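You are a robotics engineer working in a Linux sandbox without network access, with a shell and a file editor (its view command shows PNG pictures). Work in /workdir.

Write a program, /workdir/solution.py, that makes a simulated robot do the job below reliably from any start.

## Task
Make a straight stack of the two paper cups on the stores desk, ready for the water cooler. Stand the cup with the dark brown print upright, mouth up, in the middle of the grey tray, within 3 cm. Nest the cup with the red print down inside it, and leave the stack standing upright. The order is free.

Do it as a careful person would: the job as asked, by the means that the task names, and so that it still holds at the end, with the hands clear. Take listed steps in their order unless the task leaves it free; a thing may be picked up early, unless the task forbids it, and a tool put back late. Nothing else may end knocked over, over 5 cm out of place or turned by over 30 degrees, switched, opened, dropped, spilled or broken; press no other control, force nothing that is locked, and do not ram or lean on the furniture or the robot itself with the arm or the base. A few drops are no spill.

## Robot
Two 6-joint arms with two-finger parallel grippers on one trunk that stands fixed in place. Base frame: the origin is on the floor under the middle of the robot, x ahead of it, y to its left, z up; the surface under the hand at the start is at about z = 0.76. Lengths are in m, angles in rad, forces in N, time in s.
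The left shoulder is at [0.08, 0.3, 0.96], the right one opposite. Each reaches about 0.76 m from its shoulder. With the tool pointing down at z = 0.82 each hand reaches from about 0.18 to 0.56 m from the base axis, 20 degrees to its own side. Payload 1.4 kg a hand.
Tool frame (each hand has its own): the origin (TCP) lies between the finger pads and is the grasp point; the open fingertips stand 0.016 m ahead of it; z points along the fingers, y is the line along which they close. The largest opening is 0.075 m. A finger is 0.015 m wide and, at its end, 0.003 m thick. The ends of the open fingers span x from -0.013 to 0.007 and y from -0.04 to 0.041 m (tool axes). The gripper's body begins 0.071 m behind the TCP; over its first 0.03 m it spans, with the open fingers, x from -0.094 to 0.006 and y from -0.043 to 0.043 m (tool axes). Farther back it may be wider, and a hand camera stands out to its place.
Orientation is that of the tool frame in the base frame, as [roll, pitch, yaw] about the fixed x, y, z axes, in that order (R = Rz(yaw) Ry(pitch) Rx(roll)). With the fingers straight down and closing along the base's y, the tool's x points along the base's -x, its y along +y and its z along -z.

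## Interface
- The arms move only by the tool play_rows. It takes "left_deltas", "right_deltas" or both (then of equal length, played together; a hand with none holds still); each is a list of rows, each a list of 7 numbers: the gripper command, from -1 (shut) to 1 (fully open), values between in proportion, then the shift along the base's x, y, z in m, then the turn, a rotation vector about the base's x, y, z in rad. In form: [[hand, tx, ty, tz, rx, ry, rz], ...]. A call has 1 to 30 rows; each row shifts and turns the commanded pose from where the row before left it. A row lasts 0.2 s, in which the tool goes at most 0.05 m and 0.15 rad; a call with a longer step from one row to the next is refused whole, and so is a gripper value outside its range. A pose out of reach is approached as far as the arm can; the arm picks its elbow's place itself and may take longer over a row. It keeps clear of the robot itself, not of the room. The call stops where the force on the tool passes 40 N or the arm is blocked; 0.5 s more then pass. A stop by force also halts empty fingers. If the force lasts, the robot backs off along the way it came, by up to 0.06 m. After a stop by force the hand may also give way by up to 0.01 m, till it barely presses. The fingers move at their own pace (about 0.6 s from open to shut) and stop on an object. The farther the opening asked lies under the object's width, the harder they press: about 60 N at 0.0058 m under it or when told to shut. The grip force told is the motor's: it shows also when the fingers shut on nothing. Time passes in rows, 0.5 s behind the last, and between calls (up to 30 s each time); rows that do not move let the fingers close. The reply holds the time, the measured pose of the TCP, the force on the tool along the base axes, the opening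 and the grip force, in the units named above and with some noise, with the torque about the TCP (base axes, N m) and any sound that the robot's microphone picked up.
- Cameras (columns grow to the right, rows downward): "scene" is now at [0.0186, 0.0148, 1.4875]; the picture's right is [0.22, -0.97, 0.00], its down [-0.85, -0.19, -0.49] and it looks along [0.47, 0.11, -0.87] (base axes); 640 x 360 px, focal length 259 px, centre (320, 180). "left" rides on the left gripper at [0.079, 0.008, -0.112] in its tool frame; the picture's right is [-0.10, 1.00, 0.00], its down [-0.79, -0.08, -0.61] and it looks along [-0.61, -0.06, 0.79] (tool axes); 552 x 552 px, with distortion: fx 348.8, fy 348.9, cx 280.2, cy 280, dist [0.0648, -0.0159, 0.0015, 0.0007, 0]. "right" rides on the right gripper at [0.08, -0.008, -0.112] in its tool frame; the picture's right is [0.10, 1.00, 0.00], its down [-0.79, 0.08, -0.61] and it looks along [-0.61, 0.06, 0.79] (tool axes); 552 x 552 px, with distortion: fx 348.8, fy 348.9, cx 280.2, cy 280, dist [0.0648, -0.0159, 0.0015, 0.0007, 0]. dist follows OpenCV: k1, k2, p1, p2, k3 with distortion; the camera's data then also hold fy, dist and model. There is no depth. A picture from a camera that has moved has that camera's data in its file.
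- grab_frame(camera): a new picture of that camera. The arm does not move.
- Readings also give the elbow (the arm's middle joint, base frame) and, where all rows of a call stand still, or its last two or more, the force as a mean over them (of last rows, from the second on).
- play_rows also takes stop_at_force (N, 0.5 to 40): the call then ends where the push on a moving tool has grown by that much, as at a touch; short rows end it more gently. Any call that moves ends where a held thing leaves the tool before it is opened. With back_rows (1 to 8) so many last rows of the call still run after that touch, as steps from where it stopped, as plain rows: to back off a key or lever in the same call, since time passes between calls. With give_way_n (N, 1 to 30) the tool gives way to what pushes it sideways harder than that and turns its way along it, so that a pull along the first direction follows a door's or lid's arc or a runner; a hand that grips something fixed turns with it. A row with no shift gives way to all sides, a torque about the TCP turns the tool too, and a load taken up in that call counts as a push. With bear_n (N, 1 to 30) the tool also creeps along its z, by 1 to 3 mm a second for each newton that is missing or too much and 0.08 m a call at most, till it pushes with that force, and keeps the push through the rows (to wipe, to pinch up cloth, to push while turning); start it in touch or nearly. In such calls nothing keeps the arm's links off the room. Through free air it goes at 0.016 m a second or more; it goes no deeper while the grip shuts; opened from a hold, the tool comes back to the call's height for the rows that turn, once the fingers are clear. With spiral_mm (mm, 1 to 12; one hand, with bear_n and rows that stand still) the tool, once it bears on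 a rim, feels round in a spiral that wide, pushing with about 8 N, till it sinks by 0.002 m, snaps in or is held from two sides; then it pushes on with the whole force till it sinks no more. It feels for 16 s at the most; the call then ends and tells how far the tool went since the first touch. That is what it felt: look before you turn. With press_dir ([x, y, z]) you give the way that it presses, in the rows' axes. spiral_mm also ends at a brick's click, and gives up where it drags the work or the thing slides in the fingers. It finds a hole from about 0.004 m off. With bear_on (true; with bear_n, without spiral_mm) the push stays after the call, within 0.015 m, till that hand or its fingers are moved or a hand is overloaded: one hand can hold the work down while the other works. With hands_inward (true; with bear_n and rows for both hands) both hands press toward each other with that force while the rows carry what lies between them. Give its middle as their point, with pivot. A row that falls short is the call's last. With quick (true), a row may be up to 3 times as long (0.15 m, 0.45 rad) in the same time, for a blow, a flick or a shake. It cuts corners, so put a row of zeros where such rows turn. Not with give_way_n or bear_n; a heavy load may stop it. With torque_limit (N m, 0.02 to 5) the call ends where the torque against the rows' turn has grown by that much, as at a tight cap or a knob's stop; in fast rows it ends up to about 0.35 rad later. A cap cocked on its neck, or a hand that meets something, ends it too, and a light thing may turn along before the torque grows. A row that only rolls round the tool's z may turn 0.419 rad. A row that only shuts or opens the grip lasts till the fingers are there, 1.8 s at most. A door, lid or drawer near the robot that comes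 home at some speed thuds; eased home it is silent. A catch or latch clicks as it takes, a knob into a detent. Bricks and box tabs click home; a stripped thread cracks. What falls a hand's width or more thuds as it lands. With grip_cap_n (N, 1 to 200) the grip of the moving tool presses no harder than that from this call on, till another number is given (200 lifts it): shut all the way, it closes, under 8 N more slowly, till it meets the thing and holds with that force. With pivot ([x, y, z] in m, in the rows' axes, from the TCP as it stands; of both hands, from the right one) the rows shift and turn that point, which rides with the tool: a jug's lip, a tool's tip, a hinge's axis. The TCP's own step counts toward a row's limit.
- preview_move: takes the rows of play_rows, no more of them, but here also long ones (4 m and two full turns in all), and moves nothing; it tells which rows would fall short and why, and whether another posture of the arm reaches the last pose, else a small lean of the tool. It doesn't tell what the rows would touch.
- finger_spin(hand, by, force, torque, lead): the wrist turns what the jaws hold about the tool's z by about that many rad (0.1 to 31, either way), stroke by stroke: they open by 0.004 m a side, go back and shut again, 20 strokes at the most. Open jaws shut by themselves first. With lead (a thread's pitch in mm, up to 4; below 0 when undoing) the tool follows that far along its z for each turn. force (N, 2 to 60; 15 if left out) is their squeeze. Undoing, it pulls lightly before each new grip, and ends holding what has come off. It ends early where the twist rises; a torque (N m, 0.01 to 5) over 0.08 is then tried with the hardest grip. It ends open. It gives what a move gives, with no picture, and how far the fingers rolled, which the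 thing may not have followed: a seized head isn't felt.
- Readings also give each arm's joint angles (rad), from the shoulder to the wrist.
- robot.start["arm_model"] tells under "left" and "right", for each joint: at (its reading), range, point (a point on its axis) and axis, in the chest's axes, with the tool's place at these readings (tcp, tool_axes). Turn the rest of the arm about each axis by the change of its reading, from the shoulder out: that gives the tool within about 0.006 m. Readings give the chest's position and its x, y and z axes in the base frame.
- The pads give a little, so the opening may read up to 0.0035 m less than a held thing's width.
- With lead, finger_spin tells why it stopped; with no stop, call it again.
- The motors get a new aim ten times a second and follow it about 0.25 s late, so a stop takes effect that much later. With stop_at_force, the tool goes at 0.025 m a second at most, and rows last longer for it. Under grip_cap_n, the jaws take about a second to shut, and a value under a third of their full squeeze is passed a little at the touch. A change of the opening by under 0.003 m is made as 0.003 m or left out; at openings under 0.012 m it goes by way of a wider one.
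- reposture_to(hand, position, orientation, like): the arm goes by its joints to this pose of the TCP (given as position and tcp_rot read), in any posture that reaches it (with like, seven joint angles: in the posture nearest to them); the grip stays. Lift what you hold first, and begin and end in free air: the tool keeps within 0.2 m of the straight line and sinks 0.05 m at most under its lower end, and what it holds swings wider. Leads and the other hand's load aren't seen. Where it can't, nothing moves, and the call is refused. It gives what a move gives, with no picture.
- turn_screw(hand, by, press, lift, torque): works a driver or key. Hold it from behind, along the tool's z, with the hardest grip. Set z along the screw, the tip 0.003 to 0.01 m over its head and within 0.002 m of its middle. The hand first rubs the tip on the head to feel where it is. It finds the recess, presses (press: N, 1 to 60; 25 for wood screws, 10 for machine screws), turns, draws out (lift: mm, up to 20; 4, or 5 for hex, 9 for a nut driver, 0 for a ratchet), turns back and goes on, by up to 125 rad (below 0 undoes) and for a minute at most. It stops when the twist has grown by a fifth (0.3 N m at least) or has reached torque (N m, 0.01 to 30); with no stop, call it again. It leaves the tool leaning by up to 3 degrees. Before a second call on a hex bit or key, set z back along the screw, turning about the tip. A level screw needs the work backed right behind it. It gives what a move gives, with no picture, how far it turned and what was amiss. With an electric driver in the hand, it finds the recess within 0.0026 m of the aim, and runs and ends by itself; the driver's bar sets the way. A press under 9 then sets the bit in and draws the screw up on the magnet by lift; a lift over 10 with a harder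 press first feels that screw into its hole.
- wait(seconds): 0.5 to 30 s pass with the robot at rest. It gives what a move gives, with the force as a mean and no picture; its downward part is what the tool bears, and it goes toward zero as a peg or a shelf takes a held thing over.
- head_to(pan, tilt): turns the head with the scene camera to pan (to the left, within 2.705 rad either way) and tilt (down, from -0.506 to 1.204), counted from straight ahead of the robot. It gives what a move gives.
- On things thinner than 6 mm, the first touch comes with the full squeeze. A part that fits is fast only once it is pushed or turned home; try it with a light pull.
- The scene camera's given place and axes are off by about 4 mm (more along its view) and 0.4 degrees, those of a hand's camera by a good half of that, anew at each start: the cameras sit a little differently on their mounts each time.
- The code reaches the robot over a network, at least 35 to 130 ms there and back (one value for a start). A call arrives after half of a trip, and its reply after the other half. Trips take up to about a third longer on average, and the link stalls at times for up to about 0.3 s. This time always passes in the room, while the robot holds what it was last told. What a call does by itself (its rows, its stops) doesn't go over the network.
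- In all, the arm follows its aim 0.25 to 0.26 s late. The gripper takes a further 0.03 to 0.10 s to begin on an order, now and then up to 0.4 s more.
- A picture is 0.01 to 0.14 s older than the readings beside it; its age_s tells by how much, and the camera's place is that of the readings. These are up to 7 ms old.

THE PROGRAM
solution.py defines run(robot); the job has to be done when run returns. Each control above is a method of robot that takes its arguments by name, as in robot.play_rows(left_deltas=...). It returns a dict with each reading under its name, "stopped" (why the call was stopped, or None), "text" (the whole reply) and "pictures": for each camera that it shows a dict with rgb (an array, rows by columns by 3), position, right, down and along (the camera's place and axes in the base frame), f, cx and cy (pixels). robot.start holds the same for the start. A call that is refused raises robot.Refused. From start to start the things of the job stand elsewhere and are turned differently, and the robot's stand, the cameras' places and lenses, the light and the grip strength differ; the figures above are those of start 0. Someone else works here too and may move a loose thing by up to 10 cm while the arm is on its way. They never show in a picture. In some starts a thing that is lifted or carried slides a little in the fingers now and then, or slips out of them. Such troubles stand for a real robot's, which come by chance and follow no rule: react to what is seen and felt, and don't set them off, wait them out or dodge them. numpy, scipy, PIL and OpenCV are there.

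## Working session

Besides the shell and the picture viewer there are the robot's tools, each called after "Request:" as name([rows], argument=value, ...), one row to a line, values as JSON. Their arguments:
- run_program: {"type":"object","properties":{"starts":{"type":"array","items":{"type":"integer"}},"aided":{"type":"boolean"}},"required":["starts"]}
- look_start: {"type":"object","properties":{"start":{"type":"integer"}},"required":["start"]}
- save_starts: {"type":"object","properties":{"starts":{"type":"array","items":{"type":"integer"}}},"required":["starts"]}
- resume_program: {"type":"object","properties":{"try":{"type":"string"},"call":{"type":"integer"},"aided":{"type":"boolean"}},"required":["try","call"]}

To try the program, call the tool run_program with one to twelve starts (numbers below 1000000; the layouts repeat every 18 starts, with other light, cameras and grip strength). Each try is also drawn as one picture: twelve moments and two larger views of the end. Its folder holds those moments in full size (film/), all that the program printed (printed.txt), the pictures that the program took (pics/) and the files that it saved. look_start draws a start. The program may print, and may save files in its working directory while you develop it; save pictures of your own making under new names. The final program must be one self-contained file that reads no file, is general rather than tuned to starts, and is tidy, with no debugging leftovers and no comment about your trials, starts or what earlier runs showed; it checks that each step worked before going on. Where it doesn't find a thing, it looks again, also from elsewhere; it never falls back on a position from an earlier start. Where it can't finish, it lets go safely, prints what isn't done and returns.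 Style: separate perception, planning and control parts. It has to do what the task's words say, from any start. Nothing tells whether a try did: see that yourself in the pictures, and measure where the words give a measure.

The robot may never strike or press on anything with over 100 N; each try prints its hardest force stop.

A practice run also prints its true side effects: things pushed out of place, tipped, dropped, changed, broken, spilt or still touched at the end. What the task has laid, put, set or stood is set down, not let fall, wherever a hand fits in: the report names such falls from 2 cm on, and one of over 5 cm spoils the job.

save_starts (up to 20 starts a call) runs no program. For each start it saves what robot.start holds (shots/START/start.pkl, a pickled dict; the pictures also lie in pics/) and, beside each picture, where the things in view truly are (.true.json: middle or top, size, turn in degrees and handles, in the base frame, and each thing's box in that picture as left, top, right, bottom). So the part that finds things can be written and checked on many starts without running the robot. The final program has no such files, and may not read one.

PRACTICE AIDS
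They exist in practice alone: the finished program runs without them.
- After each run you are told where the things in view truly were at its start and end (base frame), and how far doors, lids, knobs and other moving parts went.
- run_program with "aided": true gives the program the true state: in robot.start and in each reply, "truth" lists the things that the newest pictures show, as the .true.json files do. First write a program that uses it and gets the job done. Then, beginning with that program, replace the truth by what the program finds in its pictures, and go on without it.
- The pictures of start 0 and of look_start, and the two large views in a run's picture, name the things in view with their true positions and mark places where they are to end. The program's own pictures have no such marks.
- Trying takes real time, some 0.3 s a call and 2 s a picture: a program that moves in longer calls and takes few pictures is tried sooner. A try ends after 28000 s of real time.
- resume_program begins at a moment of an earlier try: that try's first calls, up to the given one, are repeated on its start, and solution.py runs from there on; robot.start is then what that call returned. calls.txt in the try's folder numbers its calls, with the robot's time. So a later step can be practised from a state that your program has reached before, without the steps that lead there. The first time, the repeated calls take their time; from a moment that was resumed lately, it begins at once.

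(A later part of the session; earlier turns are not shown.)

```bash
cd /workdir; cat dev/p1_perception.py
```

```text
# ---------------------------------------------------------------------------------------------
# Perception
# ---------------------------------------------------------------------------------------------

NOTHING, PAPER, SLEEVE, BAND, MOUTH = range(5)
CUP_SEEN, TRAY_SEEN = 0.5, 0.35
SUP = []  #DBG


def ramp(value, low, high):
    return np.clip((value - low) / (high - low), 0.0, 1.0)


class View:
    """One picture with its camera model and its colour classes, each from 0 to 1."""

    def __init__(self, picture):
        self.origin = np.array(picture["position"], float)
        self.axes = np.array([picture[key] for key in ("right", "down", "along")], float)
        self.focal = np.array([picture["f"], picture.get("fy", picture["f"])], float)
        self.centre = np.array([picture["cx"], picture["cy"]], float) - 0.5
        self.dist = np.array(picture.get("dist", np.zeros(5)), float)
        self.rgb = np.asarray(picture["rgb"], np.float32)[..., :3] + 4.0
        self.size = np.array(self.rgb.shape[1::-1])
        self._classify()

    def _classify(self):
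        smooth = cv2.GaussianBlur(self.rgb, (0, 0), 0.6)
        red, blue = np.log(smooth[..., 0] / smooth[..., 1]), np.log(smooth[..., 2] / smooth[..., 1])
        light = smooth.mean(2)
        desk = (red < -0.3) & (blue < -0.08)
        neutral = (abs(red) < 0.18) & (abs(blue) < 0.2) & (light > 30) & (light < 245)
        if neutral.sum() > 500:
            red, blue = red - np.median(red[neutral]), blue - np.median(blue[neutral])
        self.redness = red + blue
        self.light = light / np.median(light[desk] if desk.sum() > 2000 else light)
        self.green = ramp(-red, 0.15, 0.35)
        self.warm = ramp(red - 0.5 * blue, 0.14, 0.34) * ramp(red, -0.05, 0.10)
        plain = (1 - self.warm) * (1 - self.green) * ramp(blue, 0.35, 0.2) * ramp(blue, -0.35, -0.2)
        self.dark = plain * ramp(self.light, 0.95, 0.65)
        self.pale = plain - self.dark
        self.blind = 0.7 * self.dark

    def without(self, cup, parts=(PAPER, SLEEVE, BAND, MOUTH)):
        """A copy in which these parts of a cup count as something that is in the way."""
        pixels = self.pixels_round([cup], 0.004, self.size.prod())
        mask = np.zeros(self.rgb.shape[:2], np.float32)
        if len(pixels):
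            met = cast(self.origin, self.rays(pixels), cup.foot[None], cup.axis[None])[0]
            mask[pixels[:, 1], pixels[:, 0]] = np.isin(met, parts)
        view = copy.copy(self)
        view.warm, view.pale = self.warm * (1 - mask), self.pale * (1 - mask)
        view.dark, view.blind = np.maximum(self.dark, mask), np.maximum(self.blind, mask)
        return view

    def project(self, points):
        local = (points - self.origin) @ self.axes.T
        x, y = np.moveaxis(np.clip(local[..., :2] / np.maximum(local[..., 2:], 1e-3), -2.0, 2.0), -1, 0)
        k1, k2, p1, p2, k3 = self.dist
        r2 = x * x + y * y
        gain = 1 + r2 * (k1 + r2 * (k2 + r2 * k3))
        bent = np.stack([x * gain + 2 * p1 * x * y + p2 * (r2 + 2 * x * x),
                         y * gain + 2 * p2 * x * y + p1 * (r2 + 2 * y * y)], -1)
        return bent * self.focal + self.centre

    def rays(self, pixels):
        bent = ((pixels - self.centre) / self.focal).reshape(-1, 1, 2)
        flat = cv2.undistortPoints(bent, np.eye(3), self.dist).reshape(-1, 2)
        return unit(np.column_stack([flat, np.ones(len(flat))]) @ self.axes)

    def on_level(self, pixels, z):
        rays = self.rays(pixels)
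        return self.origin + rays * ((z - self.origin[2]) / np.minimum(rays[:, 2], -1e-3))[:, None]

    def shows(self, pixels):
        return np.all((pixels >= 1) & (pixels <= self.size - 2), axis=-1)

    @staticmethod
    def sample(image, pixels):
        """Interpolated values at a two-dimensional array of pixel positions."""
        return cv2.remap(image, pixels.astype(np.float32), None, cv2.INTER_LINEAR)

    def pixels_round(self, cups, margin, count):
        """An even grid of about count pixels that covers the cups and a margin (m) round them."""
        corners = []
        for cup in cups:
            ring = circle(cup.axis, np.linspace(0, 2 * np.pi, 12, endpoint=False))
            corners += [cup.foot - margin * cup.axis + ring * (CUP_FOOT_RADIUS + margin),
                        cup.mouth + margin * cup.axis + ring * (CUP_RIM_RADIUS + margin)]
        outline = np.clip(self.project(np.vstack(corners)), -self.size, 2 * self.size)
        mask = np.zeros(self.rgb.shape[:2], np.uint8)
        cv2.fillConvexPoly(mask, cv2.convexHull(outline.round().astype(np.int32)), 1)
        step = max(1, int(round(np.sqrt(mask.sum() / count))))
        return np.argwhere(mask[::step, ::step])[:, ::-1] * step


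def circle(axis, angles):
    first, second = across(axis)
    return np.cos(angles)[:, None] * first + np.sin(angles)[:, None] * second


def cast(origin, rays, feet, axes):
    """For each cup pose (rows) and each ray (columns), the part of the cup that the ray meets."""
    rays, axes, eye = (np.asarray(a, np.float32) for a in (rays, axes, origin - feet))
    eye_height = np.sum(eye * axes, 1, keepdims=True)
    eye_square = np.sum(eye * eye, 1, keepdims=True)
    climb, approach = axes @ rays.T, eye @ rays.T
    climb[np.abs(climb) < 1e-5] = 1e-5
    eye_radius = wall_radius(eye_height)
    a = np.maximum(1 - climb * climb * (1 + CUP_TAPER ** 2), 1e-5)
    b = approach - climb * (eye_height + CUP_TAPER * eye_radius)
    root = b * b - a * (eye_square - eye_height ** 2 - eye_radius ** 2)
    height = eye_height - climb * (b + np.sqrt(np.maximum(root, 0))) / a
    parts = ((height > 0) & (height < CUP_HEIGHT)).astype(np.uint8)
    parts += (height > CUP_SLEEVE[0]) & (height < CUP_SLEEVE[1])
    parts += (height > CUP_BAND[0]) & (height < CUP_BAND[1])
    parts *= root > 0
    above = eye_height > CUP_HEIGHT
    end = np.where(above, CUP_HEIGHT, 0.0).astype(np.float32)
    end_radius = np.where(above, CUP_RIM_RADIUS, CUP_FOOT_RADIUS * (eye_height < 0)).astype(np.float32)
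    way = (end - eye_height) / climb
    on_end = (way > 0) & (eye_square + way * (2 * approach + way) - end ** 2 < end_radius ** 2)
    return np.where(on_end, np.where(above, MOUTH, PAPER).astype(np.uint8), parts)


def part_evidence(view, pixels):
    """How much each pixel's colour speaks for each part of a cup. Dark may be the robot and pale
    may be the wall, so these have little say."""
    column, row = pixels.T
    warm, pale, dark = (image[row, column] for image in (view.warm, view.pale, view.dark))
    other = 1 - warm - pale - dark
    paper = 0.12 * pale - 0.5 * warm - other
    return np.array([0 * warm, paper, 1.5 * warm - 0.7 * pale - other - 0.1 * dark,
                     1.5 * warm - 0.2 * pale - other - 0.1 * dark, paper - 0.1 * dark], np.float32)


def match(view, pixels, feet, axes):
    """Colour agreement of each cup pose, per pixel of the area looked at."""
    evidence, rays = part_evidence(view, pixels), view.rays(pixels)
    columns = np.arange(len(pixels))
    scores = [evidence[cast(view.origin, rays, feet[i:i + 200], axes[i:i + 200]), columns].mean(1)
              for i in range(0, len(feet), 200)]
    return np.concatenate(scores)


def vary(cup, changes):
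    """Feet and axes of the cup shifted (three numbers) and leant about its middle (two more)."""
    first, second = across(cup.axis)
    axes = unit(cup.axis + changes[:, 3:4] * first + changes[:, 4:5] * second)
    return cup.middle + changes[:, :3] - axes * CUP_HEIGHT / 2, axes


def search_cup(view, guess, spread):
    """Cross-entropy search for the change of pose, within the spread, that best fits the colours."""
    generator = np.random.default_rng(0)
    mean, covariance = np.zeros(5), np.eye(5)
    for _ in range(7):
        draws = generator.multivariate_normal(mean, covariance, 300)
        (foot,), (axis,) = vary(guess, mean[None] * spread)
        margin = 0.004 + 1.5 * np.max(np.sqrt(np.diag(covariance)) * spread * [1, 1, 1, 0.06, 0.06])
        pixels = view.pixels_round([Cup(foot, axis)], margin, 1500)
        if len(pixels) < 50:
            return None
        scores = match(view, pixels, *vary(guess, draws * spread)) - 0.002 * np.sum(draws ** 2, 1)
        best = draws[np.argsort(scores)[-30:]]
        mean, covariance = best.mean(0), 0.8 * np.cov(best.T) + 0.2 * covariance
    return mean * spread


def cup_contours(eye):
    """Contour points that show from an eye, all in the cup's frame: with the next point along each
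    contour, a point on its inner side, and whether that side is warm (the sleeve) or pale."""
    facing = np.arctan2(eye[1], eye[0])
    half = np.arccos(np.clip(wall_radius(eye[2]) / max(np.hypot(*eye[:2]), 1e-6), -1, 1))
    rows = []

    def point(angle, height, radius):
        return radius * np.cos(facing + angle), radius * np.sin(facing + angle), height

    def arc(angles, height, radius, inner_height, inner_radius, warm):
        rows.extend((*point(a, height, radius), *point(a + 0.01, height, radius),
                     *point(a, inner_height, inner_radius), warm) for a in angles)

    near = np.linspace(-0.85, 0.85, 18) * half
    if half > 0.3:
        for height, inward in zip(CUP_SLEEVE, (0.003, -0.003)):
            radius = wall_radius(height) + CUP_SLEEVE_GAUGE
            arc(near, height, radius, height + inward, radius, 1)
        for side in (-half, half):
            for height in np.linspace(0.004, CUP_HEIGHT - 0.008, 16):
                warm = CUP_SLEEVE[0] < height < CUP_SLEEVE[1]
                radius = wall_radius(height) + CUP_SLEEVE_GAUGE * warm
                rows.append((*point(side, height, radius),
                             *point(side, height + 0.001, radius + 0.001 * CUP_TAPER),
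                             *point(0.5 * side, height, radius), warm))
    far = np.linspace(half, 2 * np.pi - half, 36)
    rim_height = CUP_HEIGHT - 0.001
    if eye[2] > CUP_HEIGHT:
        arc(far, rim_height, CUP_RIM_RADIUS, rim_height, CUP_RIM_RADIUS - 0.003, 0)
    else:
        arc(near, rim_height, CUP_RIM_RADIUS, rim_height - 0.003, CUP_RIM_RADIUS, 0)
    if eye[2] < 0:
        arc(far[::2], 0.0, CUP_FOOT_RADIUS, 0.0, CUP_FOOT_RADIUS - 0.003, 0)
    elif half > 0.3:
        arc(near[::2], 0.0, CUP_FOOT_RADIUS, 0.003, CUP_FOOT_RADIUS, 0)
    rows = np.array(rows)
    return rows[:, :3], rows[:, 3:6], rows[:, 6:9], rows[:, 9] > 0


def find_edges(view, pixels, normals, warm, reach):
    """Offset along each outward normal to the likeliest colour edge, and how sure that edge is."""
    steps = np.arange(-reach - 2.0, reach + 2.01, 0.5)
    lines = pixels[:, None] + steps[None, :, None] * normals[:, None]
    colour, is_warm, is_pale, is_dark = (view.sample(image, lines) for image in
                                         (view.rgb, view.warm, view.pale, view.dark))
    slope = np.linalg.norm(colour[:, 5:-3] - colour[:, 3:-5], axis=2)
    inside = np.where(warm[:, None], is_warm, is_pale)
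    brighter = ramp(colour[:, 2:-6].sum(2) / (colour[:, 6:-2].sum(2) + 1), 1.05, 1.25)
    leaves = np.maximum(1 - inside[:, 8:], 0.5 * brighter * ~warm[:, None]) * (1 - 0.8 * is_dark[:, 8:])
    fitting = inside[:, :-8] * leaves
    peak = np.zeros(slope.shape, bool)
    peak[:, 1:-1] = (slope[:, 1:-1] >= slope[:, :-2]) & (slope[:, 1:-1] > slope[:, 2:])
    strength = peak * fitting * np.tanh(slope / 20) * np.exp(-0.5 * (steps[4:-4] / reach) ** 2)
    rows, best = np.arange(len(pixels)), np.clip(strength.argmax(1), 1, slope.shape[1] - 2)
    before, at, after = (slope[rows, best + k] for k in (-1, 0, 1))
    fine = np.clip(0.25 * (after - before) / np.maximum(2 * at - before - after, 1e-3), -0.25, 0.25)
    return steps[4:-4][best] + fine, strength[rows, best] * view.shows(lines).all(1)


def fit_edges(view, guess, change, spread):
    """Refines a change of pose by robust least squares on the cup's contours. Also gives how much
    of the contours lies on edges."""
    first = across(guess.axis)[0]

    def frame(values):
        (foot,), (axis,) = vary(guess, values[None])
        side = unit(first - axis * np.dot(first, axis))
        return pose(np.column_stack([side, np.cross(axis, side), axis]), foot)

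    def place(values, local):
        return view.project(transform(frame(values), local))

    per_mm = view.focal[0] * 0.001 / np.linalg.norm(guess.middle - view.origin)
    for reach in np.maximum(np.array([5.0, 4.0, 3.0, 2.0, 1.5]) * per_mm, [2.5, 2.0, 2.0, 1.5, 1.5]):
        points, ahead, inner, warm = cup_contours(transform(np.linalg.inv(frame(change)), view.origin))
        pixels = place(change, points)
        normals = unit(place(change, ahead) - pixels)[:, ::-1] * [1, -1]
        normals *= np.where(np.sum(normals * (place(change, inner) - pixels), 1) > 0, -1, 1)[:, None]
        offsets, weights = find_edges(view, pixels, normals, warm, round(2 * reach) / 2)
        slopes = np.column_stack([np.sum((place(change + 1e-4 * row, points) - pixels) * normals, 1) / 1e-4
                                  for row in np.eye(5)])
        step = np.zeros(5)
        for _ in range(4):
            misses = offsets - slopes @ step
            trust = 0.3 * weights / (1 + (misses / (0.4 * reach)) ** 2) / max(0.5, 0.5 * per_mm) ** 2
            step = np.linalg.solve((slopes.T * trust) @ slopes + np.diag(spread ** -2.0),
                                   (slopes.T * trust) @ offsets - change / spread ** 2)
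        change = change + step
    return change, float(np.mean(weights))


def judge_cup(view, cup):
    """Fills in how well the picture bears out this cup (0 to 1) and the colour of its print."""
    pixels = view.pixels_round([cup], 0.002, 4000)
    if len(pixels) < 50:
        return replace(cup, quality=0.0)
    parts = cast(view.origin, view.rays(pixels), cup.foot[None], cup.axis[None])[0]
    column, row = pixels.T
    warm, pale, blind, redness = (image[row, column] for image in (view.warm, view.pale, view.blind, view.redness))

    def share(values, chosen):
        return values[chosen].sum() / max(chosen.sum() - blind[chosen].sum(), 8)

    printed = (parts == SLEEVE) | (parts == BAND)
    quality = share(pale, (parts == PAPER) | (parts == MOUTH))
    if printed.mean() > 0.03:
        quality = min(quality, share(warm, printed))
    tones = redness[printed & (warm > 0.5)]
    has_tan = len(tones) >= 12 and np.percentile(tones, 20) < 0.1
    colour = "" if not has_tan else "red" if np.percentile(tones, 90) > 0.08 else "brown"
    return replace(cup, colour=colour, quality=float(quality))


def fit_cup(view, guess, level, height, lean):
    """The cup near a guess that may be off by about level and height (m) and lean (rad)."""
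    spread = np.array([level, level, height, lean, lean])
    searched = search_cup(view, guess, spread)
    if searched is None:
        return replace(guess, quality=0.0)
    far, far_support = fit_edges(view, guess, searched, spread)
    near, near_support = fit_edges(view, guess, np.zeros(5), spread)
    SUP[:] = far_support, near_support  #DBG
    (foot,), (axis,) = vary(guess, (near if near_support > 1.2 * far_support else far)[None])
    return judge_cup(view, Cup(foot, axis))


def tray_outline(inset):
    """Points round the tray's top, inset (m) from its outer edge, in the tray's frame."""
    straight, points = TRAY_HALF - TRAY_CORNER, []
    radius = TRAY_CORNER - inset
    for quarter, signs in enumerate(([1, 1], [-1, 1], [-1, -1], [1, -1])):
        angles = (quarter + np.array([0.2, 0.5, 0.8])) * np.pi / 2
        points += list(straight * signs + radius * np.column_stack([np.cos(angles), np.sin(angles)]))
    for sign in (-1, 1):
        points += [(x, sign * (TRAY_HALF[1] - inset)) for x in np.linspace(-1, 1, 13) * straight[0]]
        points += [(sign * (TRAY_HALF[0] - inset), y) for y in np.linspace(-1, 1, 9) * straight[1]]
    return np.array(points)


def tray_scores(view, places):
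    """For rows of x, y, yaw: how much a light grey flange shows there, desk outside, grey inside."""
    cos, sin = np.cos(places[:, 2:]), np.sin(places[:, 2:])

    def ring(inset):
        x, y = tray_outline(inset).T
        points = np.stack([places[:, :1] + cos * x - sin * y, places[:, 1:2] + sin * x + cos * y,
                           np.full((len(places), len(x)), DESK_Z + TRAY_HEIGHT)], -1)
        return view.project(points)

    outer, flange, inner = ring(-0.006), ring(TRAY_FLANGE / 2), ring(TRAY_FLANGE + 0.006)
    light = [view.sample(view.light, pixels) for pixels in (outer, flange, inner)]
    ridge = np.tanh((light[1] - light[0]) / 0.4) + np.tanh((light[1] - light[2]) / 0.3)
    grey = view.sample(view.pale, flange) * (1 - view.sample(view.green, inner)) * ramp(light[2], 1.9, 1.5)
    return np.mean(grey * (ridge + view.sample(view.green, outer)), 1) / 3


def fit_tray(view, guess):
    generator = np.random.default_rng(0)
    place, spread = np.array([*guess.centre, guess.yaw]), np.array([0.006, 0.006, 0.08])
    for _ in range(6):
        draws = place + spread * generator.standard_normal((150, 3))
        place, spread = draws[np.argsort(tray_scores(view, draws))[-12:]].mean(0), 0.6 * spread
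    return Tray(place[:2], place[2], float(tray_scores(view, place[None])[0]))


def find_tray(view):
    """The tray, from a grid search over the grey parts of the desk and a finer search there."""
    x, y = np.meshgrid(np.arange(0.1, 0.95, 0.01), np.arange(-0.75, 0.75, 0.01))
    pixels = view.project(np.stack([x, y, np.full(x.shape, DESK_Z + TRAY_HEIGHT)], -1))
    grey = cv2.blur(view.sample(view.pale + view.dark, pixels), (9, 9))
    desk = cv2.blur(view.sample(view.green, pixels), (29, 29))
    spots = np.column_stack([x.ravel(), y.ravel()])[((grey > 0.6) & (desk > 0.2)).ravel()]
    if not len(spots):
        return None
    scores = np.array([tray_scores(view, np.column_stack([spots, np.full(len(spots), yaw)]))
                       for yaw in np.arange(24) * np.pi / 24])
    found = []
    for _ in range(3):
        yaw, spot = np.unravel_index(scores.argmax(), scores.shape)
        scores[:, np.linalg.norm(spots - spots[spot], axis=1) < 0.04] = -1
        found.append(fit_tray(view, Tray(spots[spot], yaw * np.pi / 24)))
    return max(found, key=lambda tray: tray.quality)


def sleeve_spots(view):
    """Places over the desk at which a patch of the sleeves' warm colours shows."""
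    count, _, stats, centres = cv2.connectedComponentsWithStats((view.warm > 0.5).astype(np.uint8))
    if count < 2:
        return []
    spots = view.on_level(centres[1:], DESK_Z + 0.05)
    distances = np.linalg.norm(spots - view.origin, axis=1)
    areas = stats[1:, cv2.CC_STAT_AREA] * (distances / view.focal[0]) ** 2
    good = (areas > 2e-4) & (areas < 0.02) & (np.hypot(spots[:, 0], spots[:, 1]) < 1.0)
    return list(spots[good][np.argsort(-areas[good])][:6])


def resting_axes():
    """Axes that a cup at rest may have: mouth up, mouth down, and on its side or leaning."""
    axes = [UP, -UP]
    for slope in (-0.5, CUP_TAPER, 0.6, 1.0):
        count = 20 if slope < 0.9 else 10
        axes += list(np.cos(slope) * circle(UP, np.arange(count) * 2 * np.pi / count) + np.sin(slope) * UP)
    return np.array(axes)


def resting_height(axes):
    """Height of a cup's middle over its lowest point."""
    rise = axes[..., 2]
    flat = np.sqrt(np.maximum(1 - rise ** 2, 0))
    return np.maximum(rise * CUP_HEIGHT / 2 + flat * CUP_FOOT_RADIUS, -rise * CUP_HEIGHT / 2 + flat * CUP_RIM_RADIUS)


def cup_at(view, spot):
    """The resting cup that explains the warm patch at a spot."""
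    axes = resting_axes()
    shifts = np.array([(x, y, 0) for x in np.arange(-4, 5) * 0.011 for y in np.arange(-4, 5) * 0.011])
    heights = DESK_Z + resting_height(axes)
    middles = view.origin + (spot - view.origin) * ((heights - view.origin[2]) / (spot[2] - view.origin[2]))[:, None]
    feet = (middles - axes * CUP_HEIGHT / 2)[:, None] + shifts
    pixels = view.pixels_round([Cup(spot - UP * CUP_HEIGHT / 2, UP)], 0.04, 1200)
    scores = match(view, pixels, feet.reshape(-1, 3), np.repeat(axes, len(shifts), 0)).reshape(feet.shape[:2])
    standing = fit_cup(view, Cup(feet[0, scores[0].argmax()], UP), 0.01, 0.002, 0.01)
    kind, place = np.unravel_index(scores.argmax(), scores.shape)
    if kind == 0:
        return standing
    fallen = fit_cup(view, Cup(feet[kind, place], axes[kind]), 0.01, 0.005, 0.2)
    marks = match(view, pixels, np.array([standing.foot, fallen.foot]), np.array([standing.axis, fallen.axis]))
    return fallen if fallen.tilt > 0.25 and marks[1] > 1.1 * marks[0] else standing


def find_cups(view):
    """All cups at rest that the picture shows, the clearest first."""
    cups = []
    for spot in sleeve_spots(view):
        cup = cup_at(view, spot)
        if cup.quality > CUP_SEEN and cup.colour:
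            cups.append(cup)
    distinct = []
    for cup in sorted(cups, key=lambda cup: -cup.quality):
        if all(np.linalg.norm(cup.middle - other.middle) > 0.03 for other in distinct):
            distinct.append(cup)
    return distinct


def fit_standing(view, guess, tray, slack):
    """A cup near the guess that stands on the desk or in the tray."""
    level = view.on_level(view.project(guess.middle[None]), tray.support(guess.foot) + CUP_HEIGHT / 2)[0]
    cup = fit_cup(view, Cup(level - UP * CUP_HEIGHT / 2, UP), slack, 0.0002, 0.002)
    return replace(cup, axis=UP)


def stack_rise(view, outer):
    """By how much the topmost rim over a standing cup lies above that cup's own."""
    rises = np.arange(0.0, 0.1, 0.002)
    away = (outer.foot - view.origin)[:2]
    ring = circle(UP, np.arctan2(away[1], away[0]) + np.linspace(-1.7, 1.7, 25))
    inside, outside = (view.sample(view.light, view.project(outer.mouth + rises[:, None, None] * UP + ring * radius))
                       for radius in CUP_RIM_RADIUS + np.array([-0.003, 0.003]))
    return float(rises[np.tanh((inside - outside) / 1.5).mean(1).argmax()])


class DeskMap:
    """How much bare desk a picture shows round each place."""
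    ORIGIN, STEP, SHAPE = np.array([0.0, -0.8]), 0.01, np.array([95, 160])

    def __init__(self, view):
        cells = np.moveaxis(np.indices(self.SHAPE), 0, -1) * self.STEP + self.ORIGIN
        self.points = np.dstack([cells, np.full(self.SHAPE, DESK_Z)])
        bare = cv2.blur(view.sample(view.green, view.project(self.points)), (2, 2)) > 0.6
        self.rooms = self.STEP * cv2.distanceTransform(np.pad(bare, 1).astype(np.uint8), cv2.DIST_L2, 5)[1:-1, 1:-1]

    def room(self, points):
        cells = np.clip(((points[..., :2] - self.ORIGIN) / self.STEP).round().astype(int), 0, self.SHAPE - 1)
        return self.rooms[cells[..., 0], cells[..., 1]]

    def free_spots(self, near):
        """Places with room for a cup, a hand's width apart, the nearest to a point first."""
        spots, chosen = self.points[self.rooms > CUP_RIM_RADIUS + 0.015], []
        for spot in spots[np.argsort(np.linalg.norm(spots - near, axis=1))]:
            if all(np.linalg.norm(spot - other) > 0.07 for other in chosen):
                chosen.append(spot)
        return chosen


@dataclass
class Scene:
    """What one look shows; a thing that was not found is None. If the red cup is in the brown one,
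    rise tells by how much it stands out."""
    eye: np.ndarray
    desk: DeskMap
    tray: Tray = None
    brown: Cup = None
    red: Cup = None
    rise: float = 0.0

    def missing(self):
        things = {"tray": self.tray, "brown cup": self.brown, "red cup": self.red}
        return [name for name, thing in things.items() if thing is None]

    def off_centre(self):
        return float(np.linalg.norm(self.brown.foot[:2] - self.tray.centre))


def read_scene(view):
    scene, tray = Scene(view.origin, DeskMap(view)), find_tray(view)
    if tray is None or tray.quality < TRAY_SEEN:
        return scene
    cups = [fit_standing(view, cup, tray, 0.003) if cup.standing else cup for cup in find_cups(view)]
    brown, red = (next((cup for cup in cups if cup.colour == colour), None) for colour in ("brown", "red"))
    rise = 0.0
    if brown and brown.standing and (red is None or np.linalg.norm(red.middle - brown.middle) < 0.065):
        rise = stack_rise(view, brown)
        dbg("rise", rise)  #DBG
        if rise > NESTED_RISE / 2:
            red = Cup(brown.foot + rise * UP, UP, "red")
        else:
            rise = 0.0
    return replace(scene, tray=tray, brown=brown, red=red, rise=rise)


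def follow_tray(view, tray):
    """The tray where it was or, if it has been moved, where it is now; None if it does not show."""
    same = fit_tray(view, tray)
    if same.quality < TRAY_SEEN + 0.1:
        moved = find_tray(view)
        if moved and moved.quality > max(same.quality + 0.05, TRAY_SEEN):
            return moved
    return same if same.quality > 0.7 * TRAY_SEEN else None
```

```bash
cd /workdir; grep -n "Looking again\|!!" runs/006_*/printed.txt; echo; cut -c1-220 runs/006_start12/printed.txt | head -30; cat dev/lib.py
```

```text
runs/006_start11/printed.txt:4:Looking again, since the cup is not where it was.
runs/006_start12/printed.txt:33:Looking again, since the hand cannot bring the cup there.
runs/006_start12/printed.txt:41:Looking again, since the hand cannot bring the cup there.
runs/006_start15/printed.txt:5:Looking again, since the cup is not where it was.
runs/006_start16/printed.txt:5:Looking again, since the cup is not where it was.
runs/006_start5/printed.txt:5:Looking again, since the cup is not where it was.
runs/006_start62/printed.txt:6:Looking again, since the cup is not where it was.
runs/006_start7/printed.txt:4:Looking again, since the cup is not where it was.
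runs/006_start9/printed.txt:4:Looking again, since the cup is not where it was.

  4  10.1 survey [tray [516.9  40.1] q0.79] [brown [500.1 260.1 816. ] ax[0. 0.] t0 q0.82 ERR[-13.9  -8.9  -0. ] t0] [red [ 474.4 -117.   816. ] ax[0. 0.] t0 q0.85 ERR[-11.6  -4.   -0. ] t0] 0
  4  10.1 plan brown to tray [516.9  40.1 764. ] left 35 1 0.08369
  6  18.1 hand [brown [506.5 267.1 813.1] ax[3.2 1.1] t3 q0.97 ERR[-7.5 -1.9 -2.9] t0] moved [ 6.4  7.1 -2.9] [50. 42.]
  8  19.5 hand [brown [507.9 269.9 815.6] ax[3.2 1.2] t3 q0.97 ERR[-6.1  0.9 -0.4] t0] moved [1.4 2.8 2.5] [50. 49.]
 10  21.3 hand [brown [509.2 269.5 816. ] ax[3.1 1.3] t3 q0.97 ERR[-4.8  0.5  0. ] t0] moved [ 1.2 -0.4  0.4] [46. 46.]
 10  21.3 miss [-1.4 -2.5 -2.3]
 13  27.5 hand [brown [512.7 271.6 893.9] ax[5.3 0.6] t5 q0.98 ERR[-4.3  0.6 -0.1] t2] moved [5.7 3.5 0.1] [52. 53.]
 13  27.5 in hand [ -0.4 -40.8  -0.7] [-33.4  -7.5 -46. ] width 0.0043 0.01896
 15  30.9 hand [brown [531.   48.4 913.3] ax[-0.2  0.7] t1 q0.98 ERR[-2.   3.4 -4.7] t4] moved [ 4.5 -3.2 -3.6] [50. 50.]
 15  30.9 in hand [ -0.9 -42.5   4.3] [-31.6  -8.3 -47.1] width 0.0042 0.01625
 16  30.9 scene held [brown [523.6  39.9 913.9] ax[-3.6  1.4] t4 q0.86 ERR[-9.4 -5.1 -4.1] t4] moved [ 1.4  0.9 -0. ]
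 16  30.9 scene tray [tray [517.6  40. ] q0.70]
 16  30.9 off [ 9.5 -1.5 94. ] tilt 3.844
 19  33.5 hand [brown [524.8  49.1 889.2] ax[ 3.4 -0.6] t3 q0.98 ERR[-3.2  4.1 -3.8] t0] moved [-1.   0.  -0.4] [48. 48.]
 19  33.5 in hand [ -0.1 -42.7   4.3] [-31.7  -8.4 -47. ] width 0.0042 0.01584
 20  33.5 scene held [brown [517.4  40.2 889.5] ax[-0.3  0.6] t1 q0.87 ERR[-10.6  -4.8  -3.5] t0] moved [-0.  -0.4 -0. ]
 20  33.5 scene tray [tray [517.9  40.1] q0.67]
 20  33.5 off [-0.3 -0.4 69.5] tilt 0.6337
 23  36.5 hand [brown [524.6  50.3 848.5] ax[ 3.2 -0. ] t3 q0.97 ERR[-4.4  5.3 -1.5] t0] moved [-0.8  1.9  3.2] [46. 46.]
 23  36.5 in hand [  0.1 -40.9   0.2] [-31.2  -7.5 -47.5] width 0.0042 0.0184
 24  36.5 scene held [brown [516.8  39.3 848.7] ax[-0.4  1.1] t1 q0.88 ERR[-12.2  -5.7  -1.3] t0] moved [-0.2 -2.1 -0. ]
 24  36.5 scene tray [tray [518.  40.] q0.64]
 24  36.5 off [-0.8 -1.8 28.7] tilt 1.165
 26  39.1 feel 0.9 1.306 [-6.9, 4.1, 0.3]
 27  39.1 released (not yet) [brown [517.9  40.6 819.7] ax[-0.1 -0.1] t0 q0.97 ERR[-12.1  -5.4  -1.3] t1] 0 [([0.53, 0.046, 0.821], 1), ([0.486, -0.113, 0.816], 0)]
 29  40.2 released [([0.53, 0.047, 0.82], 0), ([0.486, -0.113, 0.816], 0)]
 35  52.0 survey [tray [517.3  40.1] q0.72] [brown [516.7  41.4 820. ] ax[0. 0.] t0 q0.88 ERR[-13.3  -5.6  -0. ] t0] [red [ 474.5 -117.   816. ] ax[0. 0.] t0 q0.84 ERR[-11.5  -4.   -0. ] t0] 0
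 35  52.0 plan red to cup [516.7  41.4 792. ] left 40 1 0.1546
 38  64.1 hand [red [ 482.1 -103.3  812.4] ax[ 2.6 -0.8] t3 q0.96 ERR[-3.9  9.7 -3.6] t0] moved [ 7.6 13.7 -3.6] [51. 19.]
 40  65.5 hand [red [ 484.4 -102.1  813.9] ax[ 2.9 -0.7] t3 q0.96 ERR[-1.6 10.9 -2.1] t0] moved [2.3 1.1 1.5] [47. 47.]
import os,pickle,json,glob,time,sys
D=os.path.dirname(os.path.abspath(__file__))
exec(compile(''.join(open(f).read() for f in sorted(glob.glob(D+'/p[0-9]_*.py'))),'parts','exec'))
def dbg(*a): pass
np.set_printoptions(precision=4,suppress=True,linewidth=190)
def draw(view,cups=(),tray=None,scale=1,crop=None):
    im=cv2.resize((view.rgb-4).astype(np.uint8)[...,::-1],None,fx=scale,fy=scale,interpolation=cv2.INTER_CUBIC)
    def dots(px,col):
        for p in (px+0.5)*scale-0.5: cv2.circle(im,(int(p[0]*16),int(p[1]*16)),16,col,-1,cv2.LINE_AA,4)
    for c in cups:
        a,b=across(c.axis);pts=cup_contours(np.array([a,b,c.axis])@(view.origin-c.foot))[0]
        dots(view.project(c.foot+pts@np.array([a,b,c.axis])),(255,0,255) if c.colour!='red' else (255,128,0))
    if tray is not None:
        o=tray_outline(0)@turn(tray.yaw*UP)[:2,:2].T+tray.centre
        dots(view.project(np.column_stack([o,np.full(len(o),0.81)])),(0,255,255))
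    if crop is not None:
        c,r=crop;c=((view.project(c)+.5)*scale).astype(int);im=cv2.copyMakeBorder(im,r,r,r,r,0);c=np.clip(c,0,np.array(im.shape[1::-1])-2*r);im=im[c[1]:c[1]+2*r,c[0]:c[0]+2*r]
    return im
def tile(ims,cols,path):
    ims=list(ims);h=max(i.shape[0] for i in ims);w=max(i.shape[1] for i in ims)
    ims=[cv2.copyMakeBorder(i,0,h-i.shape[0],0,w-i.shape[1],0) for i in ims]
    while len(ims)%cols: ims.append(ims[0]*0)
    cv2.imwrite(path,np.vstack([np.hstack(ims[j:j+cols]) for j in range(0,len(ims),cols)]))
def load_view(path):
    path=path[:-4] if path.endswith('.png') else path
    j=json.load(open(path+'.json'));j['rgb']=cv2.imread(path+'.png')[...,::-1];return View(j)
def frames(run):
    """(camera, png path, truth cups, tool poses) of each grab in a run."""
    log=pickle.load(open(run+'/log.pkl','rb'));fs=[f for f in sorted(glob.glob(run+'/pics/*.png')) if not os.path.basename(f).startswith('000')]
    out=[];last=None;i=0
    for n,name,k,r in log:
        if 'left_position' in r: last=r
        if name=='grab_frame':
            assert k['camera'] in fs[i]
            out.append((k['camera'],fs[i],[t for t in r.get('truth') or [] if t['name']=='paper cup' and 'centre' in t],last));i+=1
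    return out
```

```bash
cd /workdir; cut -c1-220 runs/006_start12/printed.txt | sed -n 30,75p; cat runs/006_start12/calls.txt | sed -n 36,70p | cut -c1-200
```

```text
 40  65.5 hand [red [ 484.4 -102.1  813.9] ax[ 2.9 -0.7] t3 q0.96 ERR[-1.6 10.9 -2.1] t0] moved [2.3 1.1 1.5] [47. 47.]
 42  67.2 hand [red [ 485.8 -102.8  814.4] ax[ 2.9 -0.6] t3 q0.93 ERR[-0.2 10.2 -1.6] t0] moved [ 1.5 -0.6  0.5] [38. 38.]
 42  67.2 miss [ 1.9 -1.2  0.7]
Looking again, since the hand cannot bring the cup there.
 50  84.1 survey [tray [517.3  40.1] q0.72] [brown [516.6  41.4 820. ] ax[0. 0.] t0 q0.88 ERR[-13.4  -5.6  -0. ] t0] [red [ 478.5 -120.4  816. ] ax[0. 0.] t0 q0.83 ERR[-11.5  -3.4   0. ] t0] 0
 50  84.1 plan red to cup [516.6  41.4 792. ] left 45 1 0.36
 53  95.7 hand [brown [ 486.4 -106.8  813.5] ax[ 2.9 -0.6] t3 q0.96 ERR[-3.6 10.2 -2.5] t0] moved [ 7.9 13.7 -2.5] [42. 19.]
 55  97.0 hand [red [ 489.6 -105.   814.8] ax[ 3.1 -0.5] t3 q0.94 ERR[-0.4 12.  -1.2] t0] moved [3.1 1.8 1.3] [40. 40.]
 57  98.8 hand [red [ 491.7 -105.5  815.6] ax[ 3.  -0.4] t3 q0.96 ERR[ 1.7 11.5 -0.4] t0] moved [ 2.1 -0.5  0.8] [34. 35.]
 57  98.8 miss [3.  0.2 1.2]
 61 104.9 feel 0.5 0.3727 [-5.1, 3.5, 5.0]
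Looking again, since the hand cannot bring the cup there.
 66 116.9 survey [tray [517.3  40.1] q0.73] [brown [516.7  41.4 820. ] ax[0. 0.] t0 q0.88 ERR[-13.3  -5.6  -0. ] t0] [red [ 484.2 -123.8  816. ] ax[0. 0.] t0 q0.86 ERR[-11.8  -3.8  -0. ] t0] 0
 66 116.9 plan red to cup [516.7  41.4 792. ] right 50 -1 0.473
 68 125.7 hand [red [ 492.  -119.8  819.9] ax[0.2 0.3] t0 q0.97 ERR[-4.   0.2  3.9] t0] moved [7.8 4.  3.9] [51. 51.]
 71 128.7 hand [red [ 491.2 -122.4  817.4] ax[2.2 1.7] t3 q0.97 ERR[-4.8 -2.4  1.4] t0] moved [-0.7 -2.6 -2.5] [29. 29.]
 74 131.7 hand [red [ 493.4 -120.9  816.7] ax[1.2 2.3] t3 q0.99 ERR[-2.6 -0.9  0.7] t0] moved [ 2.2  1.5 -0.7] [29. 29.]
 74 131.7 miss [-0.9  0.2 -1.5]
 77 137.6 hand [red [ 501.8 -116.   945. ] ax[5.1 2.2] t6 q0.99 ERR[-1.2 -1.   1. ] t4] moved [ 7.3  5.9 -0.4] [34. 34.]
 77 137.6 in hand [-1.2 44.5  3.7] [-45.1   5.9 -34.9] width 0.0046 0.01299
 79 140.4 hand [red [527.3  42.  968.5] ax[-0.4  2.2] t2 q0.99 ERR[-1.7 -2.   1.5] t1] moved [-0.  -0.1  0.2] [33. 33.]
 79 140.4 in hand [-1.3 44.6  3.6] [-45.1   6.1 -34.8] width 0.0046 0.01326
 80 140.4 scene held [red [514.5  38.6 968.2] ax[-1.2  0.1] t1 q0.88 ERR[-14.5  -5.4   1.2] t1] moved [-3.1 -0.6 -0.1]
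 80 140.4 scene brown [brown [516.8  41.4 820. ] ax[0. 0.] t0 q0.88 ERR[-13.2  -5.6  -0. ] t0]
 80 140.4 off [ -1.2  -2.8 120.2] tilt 1.197
 83 144.3 hand [red [530.7  45.3 895.2] ax[0.8 2.6] t3 q0.95 ERR[-1.3 -2.7  2.2] t0] moved [-0.  -0.6 -0.1] [24. 24.]
 83 144.3 in hand [-1.1 44.4  3.5] [-45.1   6.4 -34.7] width 0.0046 0.01339
 84 144.3 scene held [red [516.9  42.6 894.9] ax[0.1 0.5] t0 q0.89 ERR[-15.1  -5.4   1.9] t0] moved [-1.   0.8 -0.1]
 84 144.3 scene brown [brown [516.9  41.4 820. ] ax[0. 0.] t0 q0.70 ERR[-13.1  -5.6   0. ] t0]
 84 144.3 off [-0.1  0.8 46.9] tilt 0.4711
 86 147.4 feel 1.4 3.569 [-0.7, -0.9, 1.8]
 87 148.2 feel 0.1 3.469 [0.6, 1.6, 2.2]
 88 148.2 released (not yet) [red [517.9  43.3 850.2] ax[-0.5 -0.7] t1 q0.95 ERR[-14.1  -6.7   1.2] t1] 0 [([0.532, 0.05, 0.82], 1), ([0.532, 0.05, 0.849], 1)]
 90 149.3 released [([0.533, 0.05, 0.82], 0), ([0.533, 0.05, 0.848], 0)]
 96 161.7 rise 0.026
 96 161.7 survey [tray [517.9  40. ] q0.67] [brown [519.6  44.6 820. ] ax[0. 0.] t0 q0.88 ERR[-13.4  -5.4   0. ] t0] [red [519.6  44.6 846. ] ax[0. 0.] t0 q0.00 ERR[-13.4  -5.4  -2. ] t0] 0.026
Done: the stack stands 5 mm from the middle of the tray, the red rim 26 mm above the brown one.
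36 61.5 s play_rows
37 64.1 s play_rows
38 64.2 s grab_frame
39 65.5 s play_rows
40 65.6 s grab_frame
41 67.2 s play_rows
42 67.3 s grab_frame
43 70.9 s play_rows
44 71.0 s grab_frame
45 72.6 s play_rows
46 73.6 s play_rows
47 80.2 s play_rows
48 83.0 s play_rows
49 84.1 s head_to
50 84.2 s grab_frame
51 92.8 s play_rows
52 95.7 s play_rows
53 95.8 s grab_frame
54 97.0 s play_rows
55 97.1 s grab_frame
56 98.8 s play_rows
57 98.9 s grab_frame
58 102.5 s play_rows
59 102.6 s grab_frame
60 104.1 s play_rows
61 104.9 s play_rows
62 105.9 s play_rows
63 112.5 s play_rows
64 115.8 s play_rows
65 116.9 s head_to
66 117.0 s grab_frame
67 125.7 s play_rows
68 125.8 s grab_frame
69 127.5 s play_rows
70 128.7 s play_rows
```

```bash
cd /workdir; for s in 11 15 16 5 62 7 9; do echo == $s; head -8 runs/006_start$s/printed.txt | cut -c1-240; done
```

```text
== 11
  4   9.8 survey [tray [534.1 120.2] q0.86] [brown [282.1 180.8 816. ] ax[0. 0.] t0 q0.76 ERR[-2.9 -4.2  0. ] t0] [red [ 516.9 -183.7  816. ] ax[0. 0.] t0 q0.86 ERR[-1.1 -6.7  0. ] t0] 0
  4   9.8 plan brown to tray [534.1 120.2 764. ] left 40 1 0.1336
  6  17.5 hand [brown [330.7 225.6 820.7] ax[-1.6  3.3] t4 q0.93 ERR[  6.7 -11.4   4.7] t0] moved [48.6 44.8  4.7] [28.  1.]
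Looking again, since the cup is not where it was.
  9  23.4 survey [tray [534.1 120.2] q0.86] [brown [335.6 251.5 816. ] ax[0. 0.] t0 q0.77 ERR[-2.4 -4.5  0. ] t0] [red [ 516.9 -183.8  816. ] ax[0. 0.] t0 q0.86 ERR[-1.1 -6.8  0. ] t0] 0
  9  23.4 plan brown to tray [534.1 120.2 764. ] left 35 1 0.08369
 11  29.9 hand [brown [346.7 255.5 824.7] ax[-2.6  1. ] t3 q0.94 ERR[ 8.7 -0.5  8.7] t0] moved [11.1  4.   8.7] [50. 43.]
 13  30.8 hand [brown [346.3 256.8 824.7] ax[-2.5  0.9] t3 q0.95 ERR[8.3 0.8 8.7] t0] moved [-0.4  1.3  0. ] [43. 43.]
== 15
  4  10.0 survey [tray [342.7  15.5] q0.93] [brown [353.1 187.3 816. ] ax[0. 0.] t0 q0.70 ERR[1.1 2.3 0. ] t0] [red [ 294.5 -200.   816. ] ax[0. 0.] t0 q0.77 ERR[0.5 1.  0. ] t0] 0
  4  10.0 plan brown to tray [342.7  15.5 764. ] left 35 1 0.167
  6  18.9 hand [brown [406.  197.5 842.4] ax[ 2.8 -6.4] t7 q0.45 ERR[-20.   32.5  26.4] t0] moved [52.9 10.3 26.4] [20.  3.]
  6  18.9 hand [brown [429.5 160.  821.9] ax[-1.4  0.6] t2 q0.93 ERR[ 3.5 -5.   5.9] t0] moved [ 76.4 -27.3   5.9] [55.  3.]
Looking again, since the cup is not where it was.
  9  26.1 survey [tray [342.7  15.5] q0.94] [brown [427.5 167.3 816. ] ax[0. 0.] t0 q0.71 ERR[1.5 2.3 0. ] t0] [red [ 294.6 -199.9  816. ] ax[0. 0.] t0 q0.77 ERR[0.6 1.1 0. ] t0] 0
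  9  26.1 plan brown to tray [342.7  15.5 764. ] left 35 1 0.167
 11  33.7 hand [brown [430.1 162.2 822.1] ax[-1.2  0.2] t1 q0.93 ERR[ 4.1 -2.8  6.1] t0] moved [ 2.5 -5.1  6.1] [57. 57.]
== 16
  4   9.8 survey [tray [457.9  53.5] q0.87] [brown [454.3 256.7 816. ] ax[0. 0.] t0 q0.84 ERR[ 0.3 -2.3  0. ] t0] [red [ 382.9 -102.6  816. ] ax[0. 0.] t0 q0.84 ERR[-1.1 -0.6  0. ] t0] 0
  4   9.8 plan brown to tray [457.9  53.5 764. ] left 35 1 0.08369
  6  17.5 hand [brown [437.2 249.5 814.5] ax[ 1.4 -0. ] t1 q0.13 ERR[48.2  2.5 -1.5] t0] moved [-17.1  -7.2  -1.5] [2. 1.]
  6  17.5 hand [brown [398.4 242.8 815.6] ax[ 2.1 -0.1] t2 q0.92 ERR[ 9.4 -4.2 -0.4] t0] moved [-56.  -14.   -0.4] [12.  2.]
Looking again, since the cup is not where it was.
  9  23.5 survey [tray [457.8  53.4] q0.87] [brown [390.4 245.3 816. ] ax[0. 0.] t0 q0.82 ERR[ 0.4 -1.7  0. ] t0] [red [ 382.8 -102.6  816. ] ax[0. 0.] t0 q0.83 ERR[-1.2 -0.6  0. ] t0] 0
  9  23.5 plan brown to tray [457.8  53.4 764. ] left 35 1 0.08369
 11  30.5 hand [brown [389.4 248.6 821.3] ax[-0.5  0. ] t0 q0.89 ERR[-0.6  1.6  5.3] t0] moved [-1.   3.3  5.3] [37. 36.]
== 5
  4  10.1 survey [tray [489.  143.6] q0.82] [brown [333.5 268.9 816. ] ax[0. 0.] t0 q0.82 ERR[-7.5 -2.1  0. ] t0] [red [ 346.4 -122.2  816. ] ax[0. 0.] t0 q0.85 ERR[-9.6 -0.2  0. ] t0] 0
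  4  10.1 plan brown to tray [489.  143.6 764. ] left 35 1 0.0003542
  6  17.9 hand [brown [350.4 280.6 820.9] ax[ 0.7 -0.6] t1 q0.12 ERR[-22.6 -49.4   4.9] t0] moved [16.9 11.7  4.9] [1. 1.]
  6  17.9 hand [brown [377.  330.9 817. ] ax[-0.5 -3.2] t3 q0.92 ERR[4.  0.9 1. ] t0] moved [43.5 62.   1. ] [27.  1.]
Looking again, since the cup is not where it was.
  9  24.3 survey [tray [489.  143.5] q0.81] [brown [365.5 327.8 816. ] ax[0. 0.] t0 q0.83 ERR[-7.5 -2.2  0. ] t0] [red [ 346.4 -122.2  816. ] ax[0. 0.] t0 q0.86 ERR[-9.6 -0.2  0. ] t0] 0
  9  24.3 plan brown to tray [489.  143.5 764. ] left 35 1 0.0003542
 11  31.9 hand [brown [376.4 330.4 816.6] ax[-1.5 -0.1] t2 q0.94 ERR[3.4 0.4 0.6] t0] moved [10.9  2.7  0.6] [38. 29.]
== 62
  4   9.9 survey [tray [402.  -13.4] q0.91] [brown [548.5 187.  816. ] ax[0. 0.] t0 q0.77 ERR[-5.5 -4.  -0. ] t0] [red [ 377.8 -252.7  816. ] ax[0. 0.] t0 q0.82 ERR[-3.2  0.3  0. ] t0] 0
  4   9.9 plan brown to tray [402.  -13.4 764. ] left 40 1 0.1956
  6  18.4 hand [brown [548.7 190.  810.3] ax[ 4.1 -1.6] t4 q0.97 ERR[-5.3 -1.  -5.7] t0] moved [ 0.2  3.1 -5.7] [54. 54.]
  8  19.8 hand [brown [538.8 175.7 828.9] ax[ 4.1 -0.8] t4 q0.20 ERR[13.8 81.7 12.9] t0] moved [-10.  -14.4  18.6] [4. 2.]
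  8  19.8 hand [brown [534.1 176.8 843.6] ax[ 7.3 -0.5] t7 q0.29 ERR[ 9.1 82.8 27.6] t0] moved [-14.7 -13.2  33.3] [7. 2.]
Looking again, since the cup is not where it was.
 11  27.3 survey [tray [402.1 -13.3] q0.90] [brown [519.9  91.6 816. ] ax[0. 0.] t0 q0.77 ERR[-5.1 -2.4 -0. ] t0] [red [ 377.8 -252.7  816. ] ax[0. 0.] t0 q0.82 ERR[-3.2  0.3  0. ] t0] 0
 11  27.3 plan brown to tray [402.1 -13.3 764. ] left 40 1 0.1956
== 7
  4  10.1 survey [tray [569.9 -20.2] q0.85] [brown [501.4 166.8 816. ] ax[0. 0.] t0 q0.77 ERR[-0.6  3.8  0. ] t0] [red [ 388.9 -200.4  816. ] ax[0. 0.] t0 q0.85 ERR[-1.1  2.6  0. ] t0] 0
  4  10.1 plan brown to tray [569.9 -20.2 764. ] left 50 1 0.3989
  6  18.2 hand [brown [535.6 219.9 821.3] ax[-1.3  0.6] t1 q0.97 ERR[-0.4 -4.1  5.3] t0] moved [34.2 53.1  5.3] [72.  4.]
Looking again, since the cup is not where it was.
  9  25.7 survey [tray [569.8 -20.1] q0.85] [brown [547.3 253.3 816. ] ax[0. 0.] t0 q0.81 ERR[-0.7  5.3  0. ] t0] [red [ 388.9 -200.4  816. ] ax[0. 0.] t0 q0.85 ERR[-1.1  2.6  0. ] t0] 0
  9  25.7 plan brown to tray [569.8 -20.1 764. ] left 50 1 0.3982
 11  33.4 hand [brown [550.4 247.6 820.8] ax[-0.7  0.5] t1 q0.97 ERR[ 2.4 -0.4  4.8] t0] moved [ 3.1 -5.6  4.7] [60. 60.]
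 14  36.8 hand [brown [550.3 250.7 822.7] ax[-0.9  0.6] t1 q0.98 ERR[2.3 2.7 6.7] t0] moved [-0.1  3.1  2. ] [42. 42.]
== 9
  4   9.8 survey [tray [392.   20.8] q0.86] [brown [448.8 223.  816. ] ax[0. 0.] t0 q0.75 ERR[0.8 4.  0. ] t0] [red [ 329.  -176.7  816. ] ax[0. 0.] t0 q0.81 ERR[-0.   2.3  0. ] t0] 0
  4   9.8 plan brown to tray [392.   20.8 764. ] left 35 1 0.167
  6  17.4 hand [brown [398.9 218.8 820.3] ax[-2.1  4.1] t5 q0.99 ERR[  6.9 -10.2   4.3] t0] moved [-49.9  -4.1   4.3] [21.  2.]
Looking again, since the cup is not where it was.
  9  23.5 survey [tray [392.   20.6] q0.87] [brown [361.3 238.1 816. ] ax[0. 0.] t0 q0.72 ERR[0.3 4.1 0. ] t0] [red [ 329.  -176.7  816. ] ax[0. 0.] t0 q0.81 ERR[-0.   2.3  0. ] t0] 0
  9  23.5 plan brown to tray [392.   20.6 764. ] left 35 1 0.167
 11  31.5 hand [brown [360.9 231.1 821.7] ax[-0.8  1.9] t2 q0.96 ERR[-0.1 -2.9  5.7] t0] moved [-0.5 -7.1  5.7] [39. 39.]
 13  32.5 hand [brown [360.1 231.4 821.5] ax[-0.7  1.8] t2 q0.96 ERR[-0.9 -2.6  5.5] t0] moved [-0.7  0.3 -0.2] [33. 32.]
```

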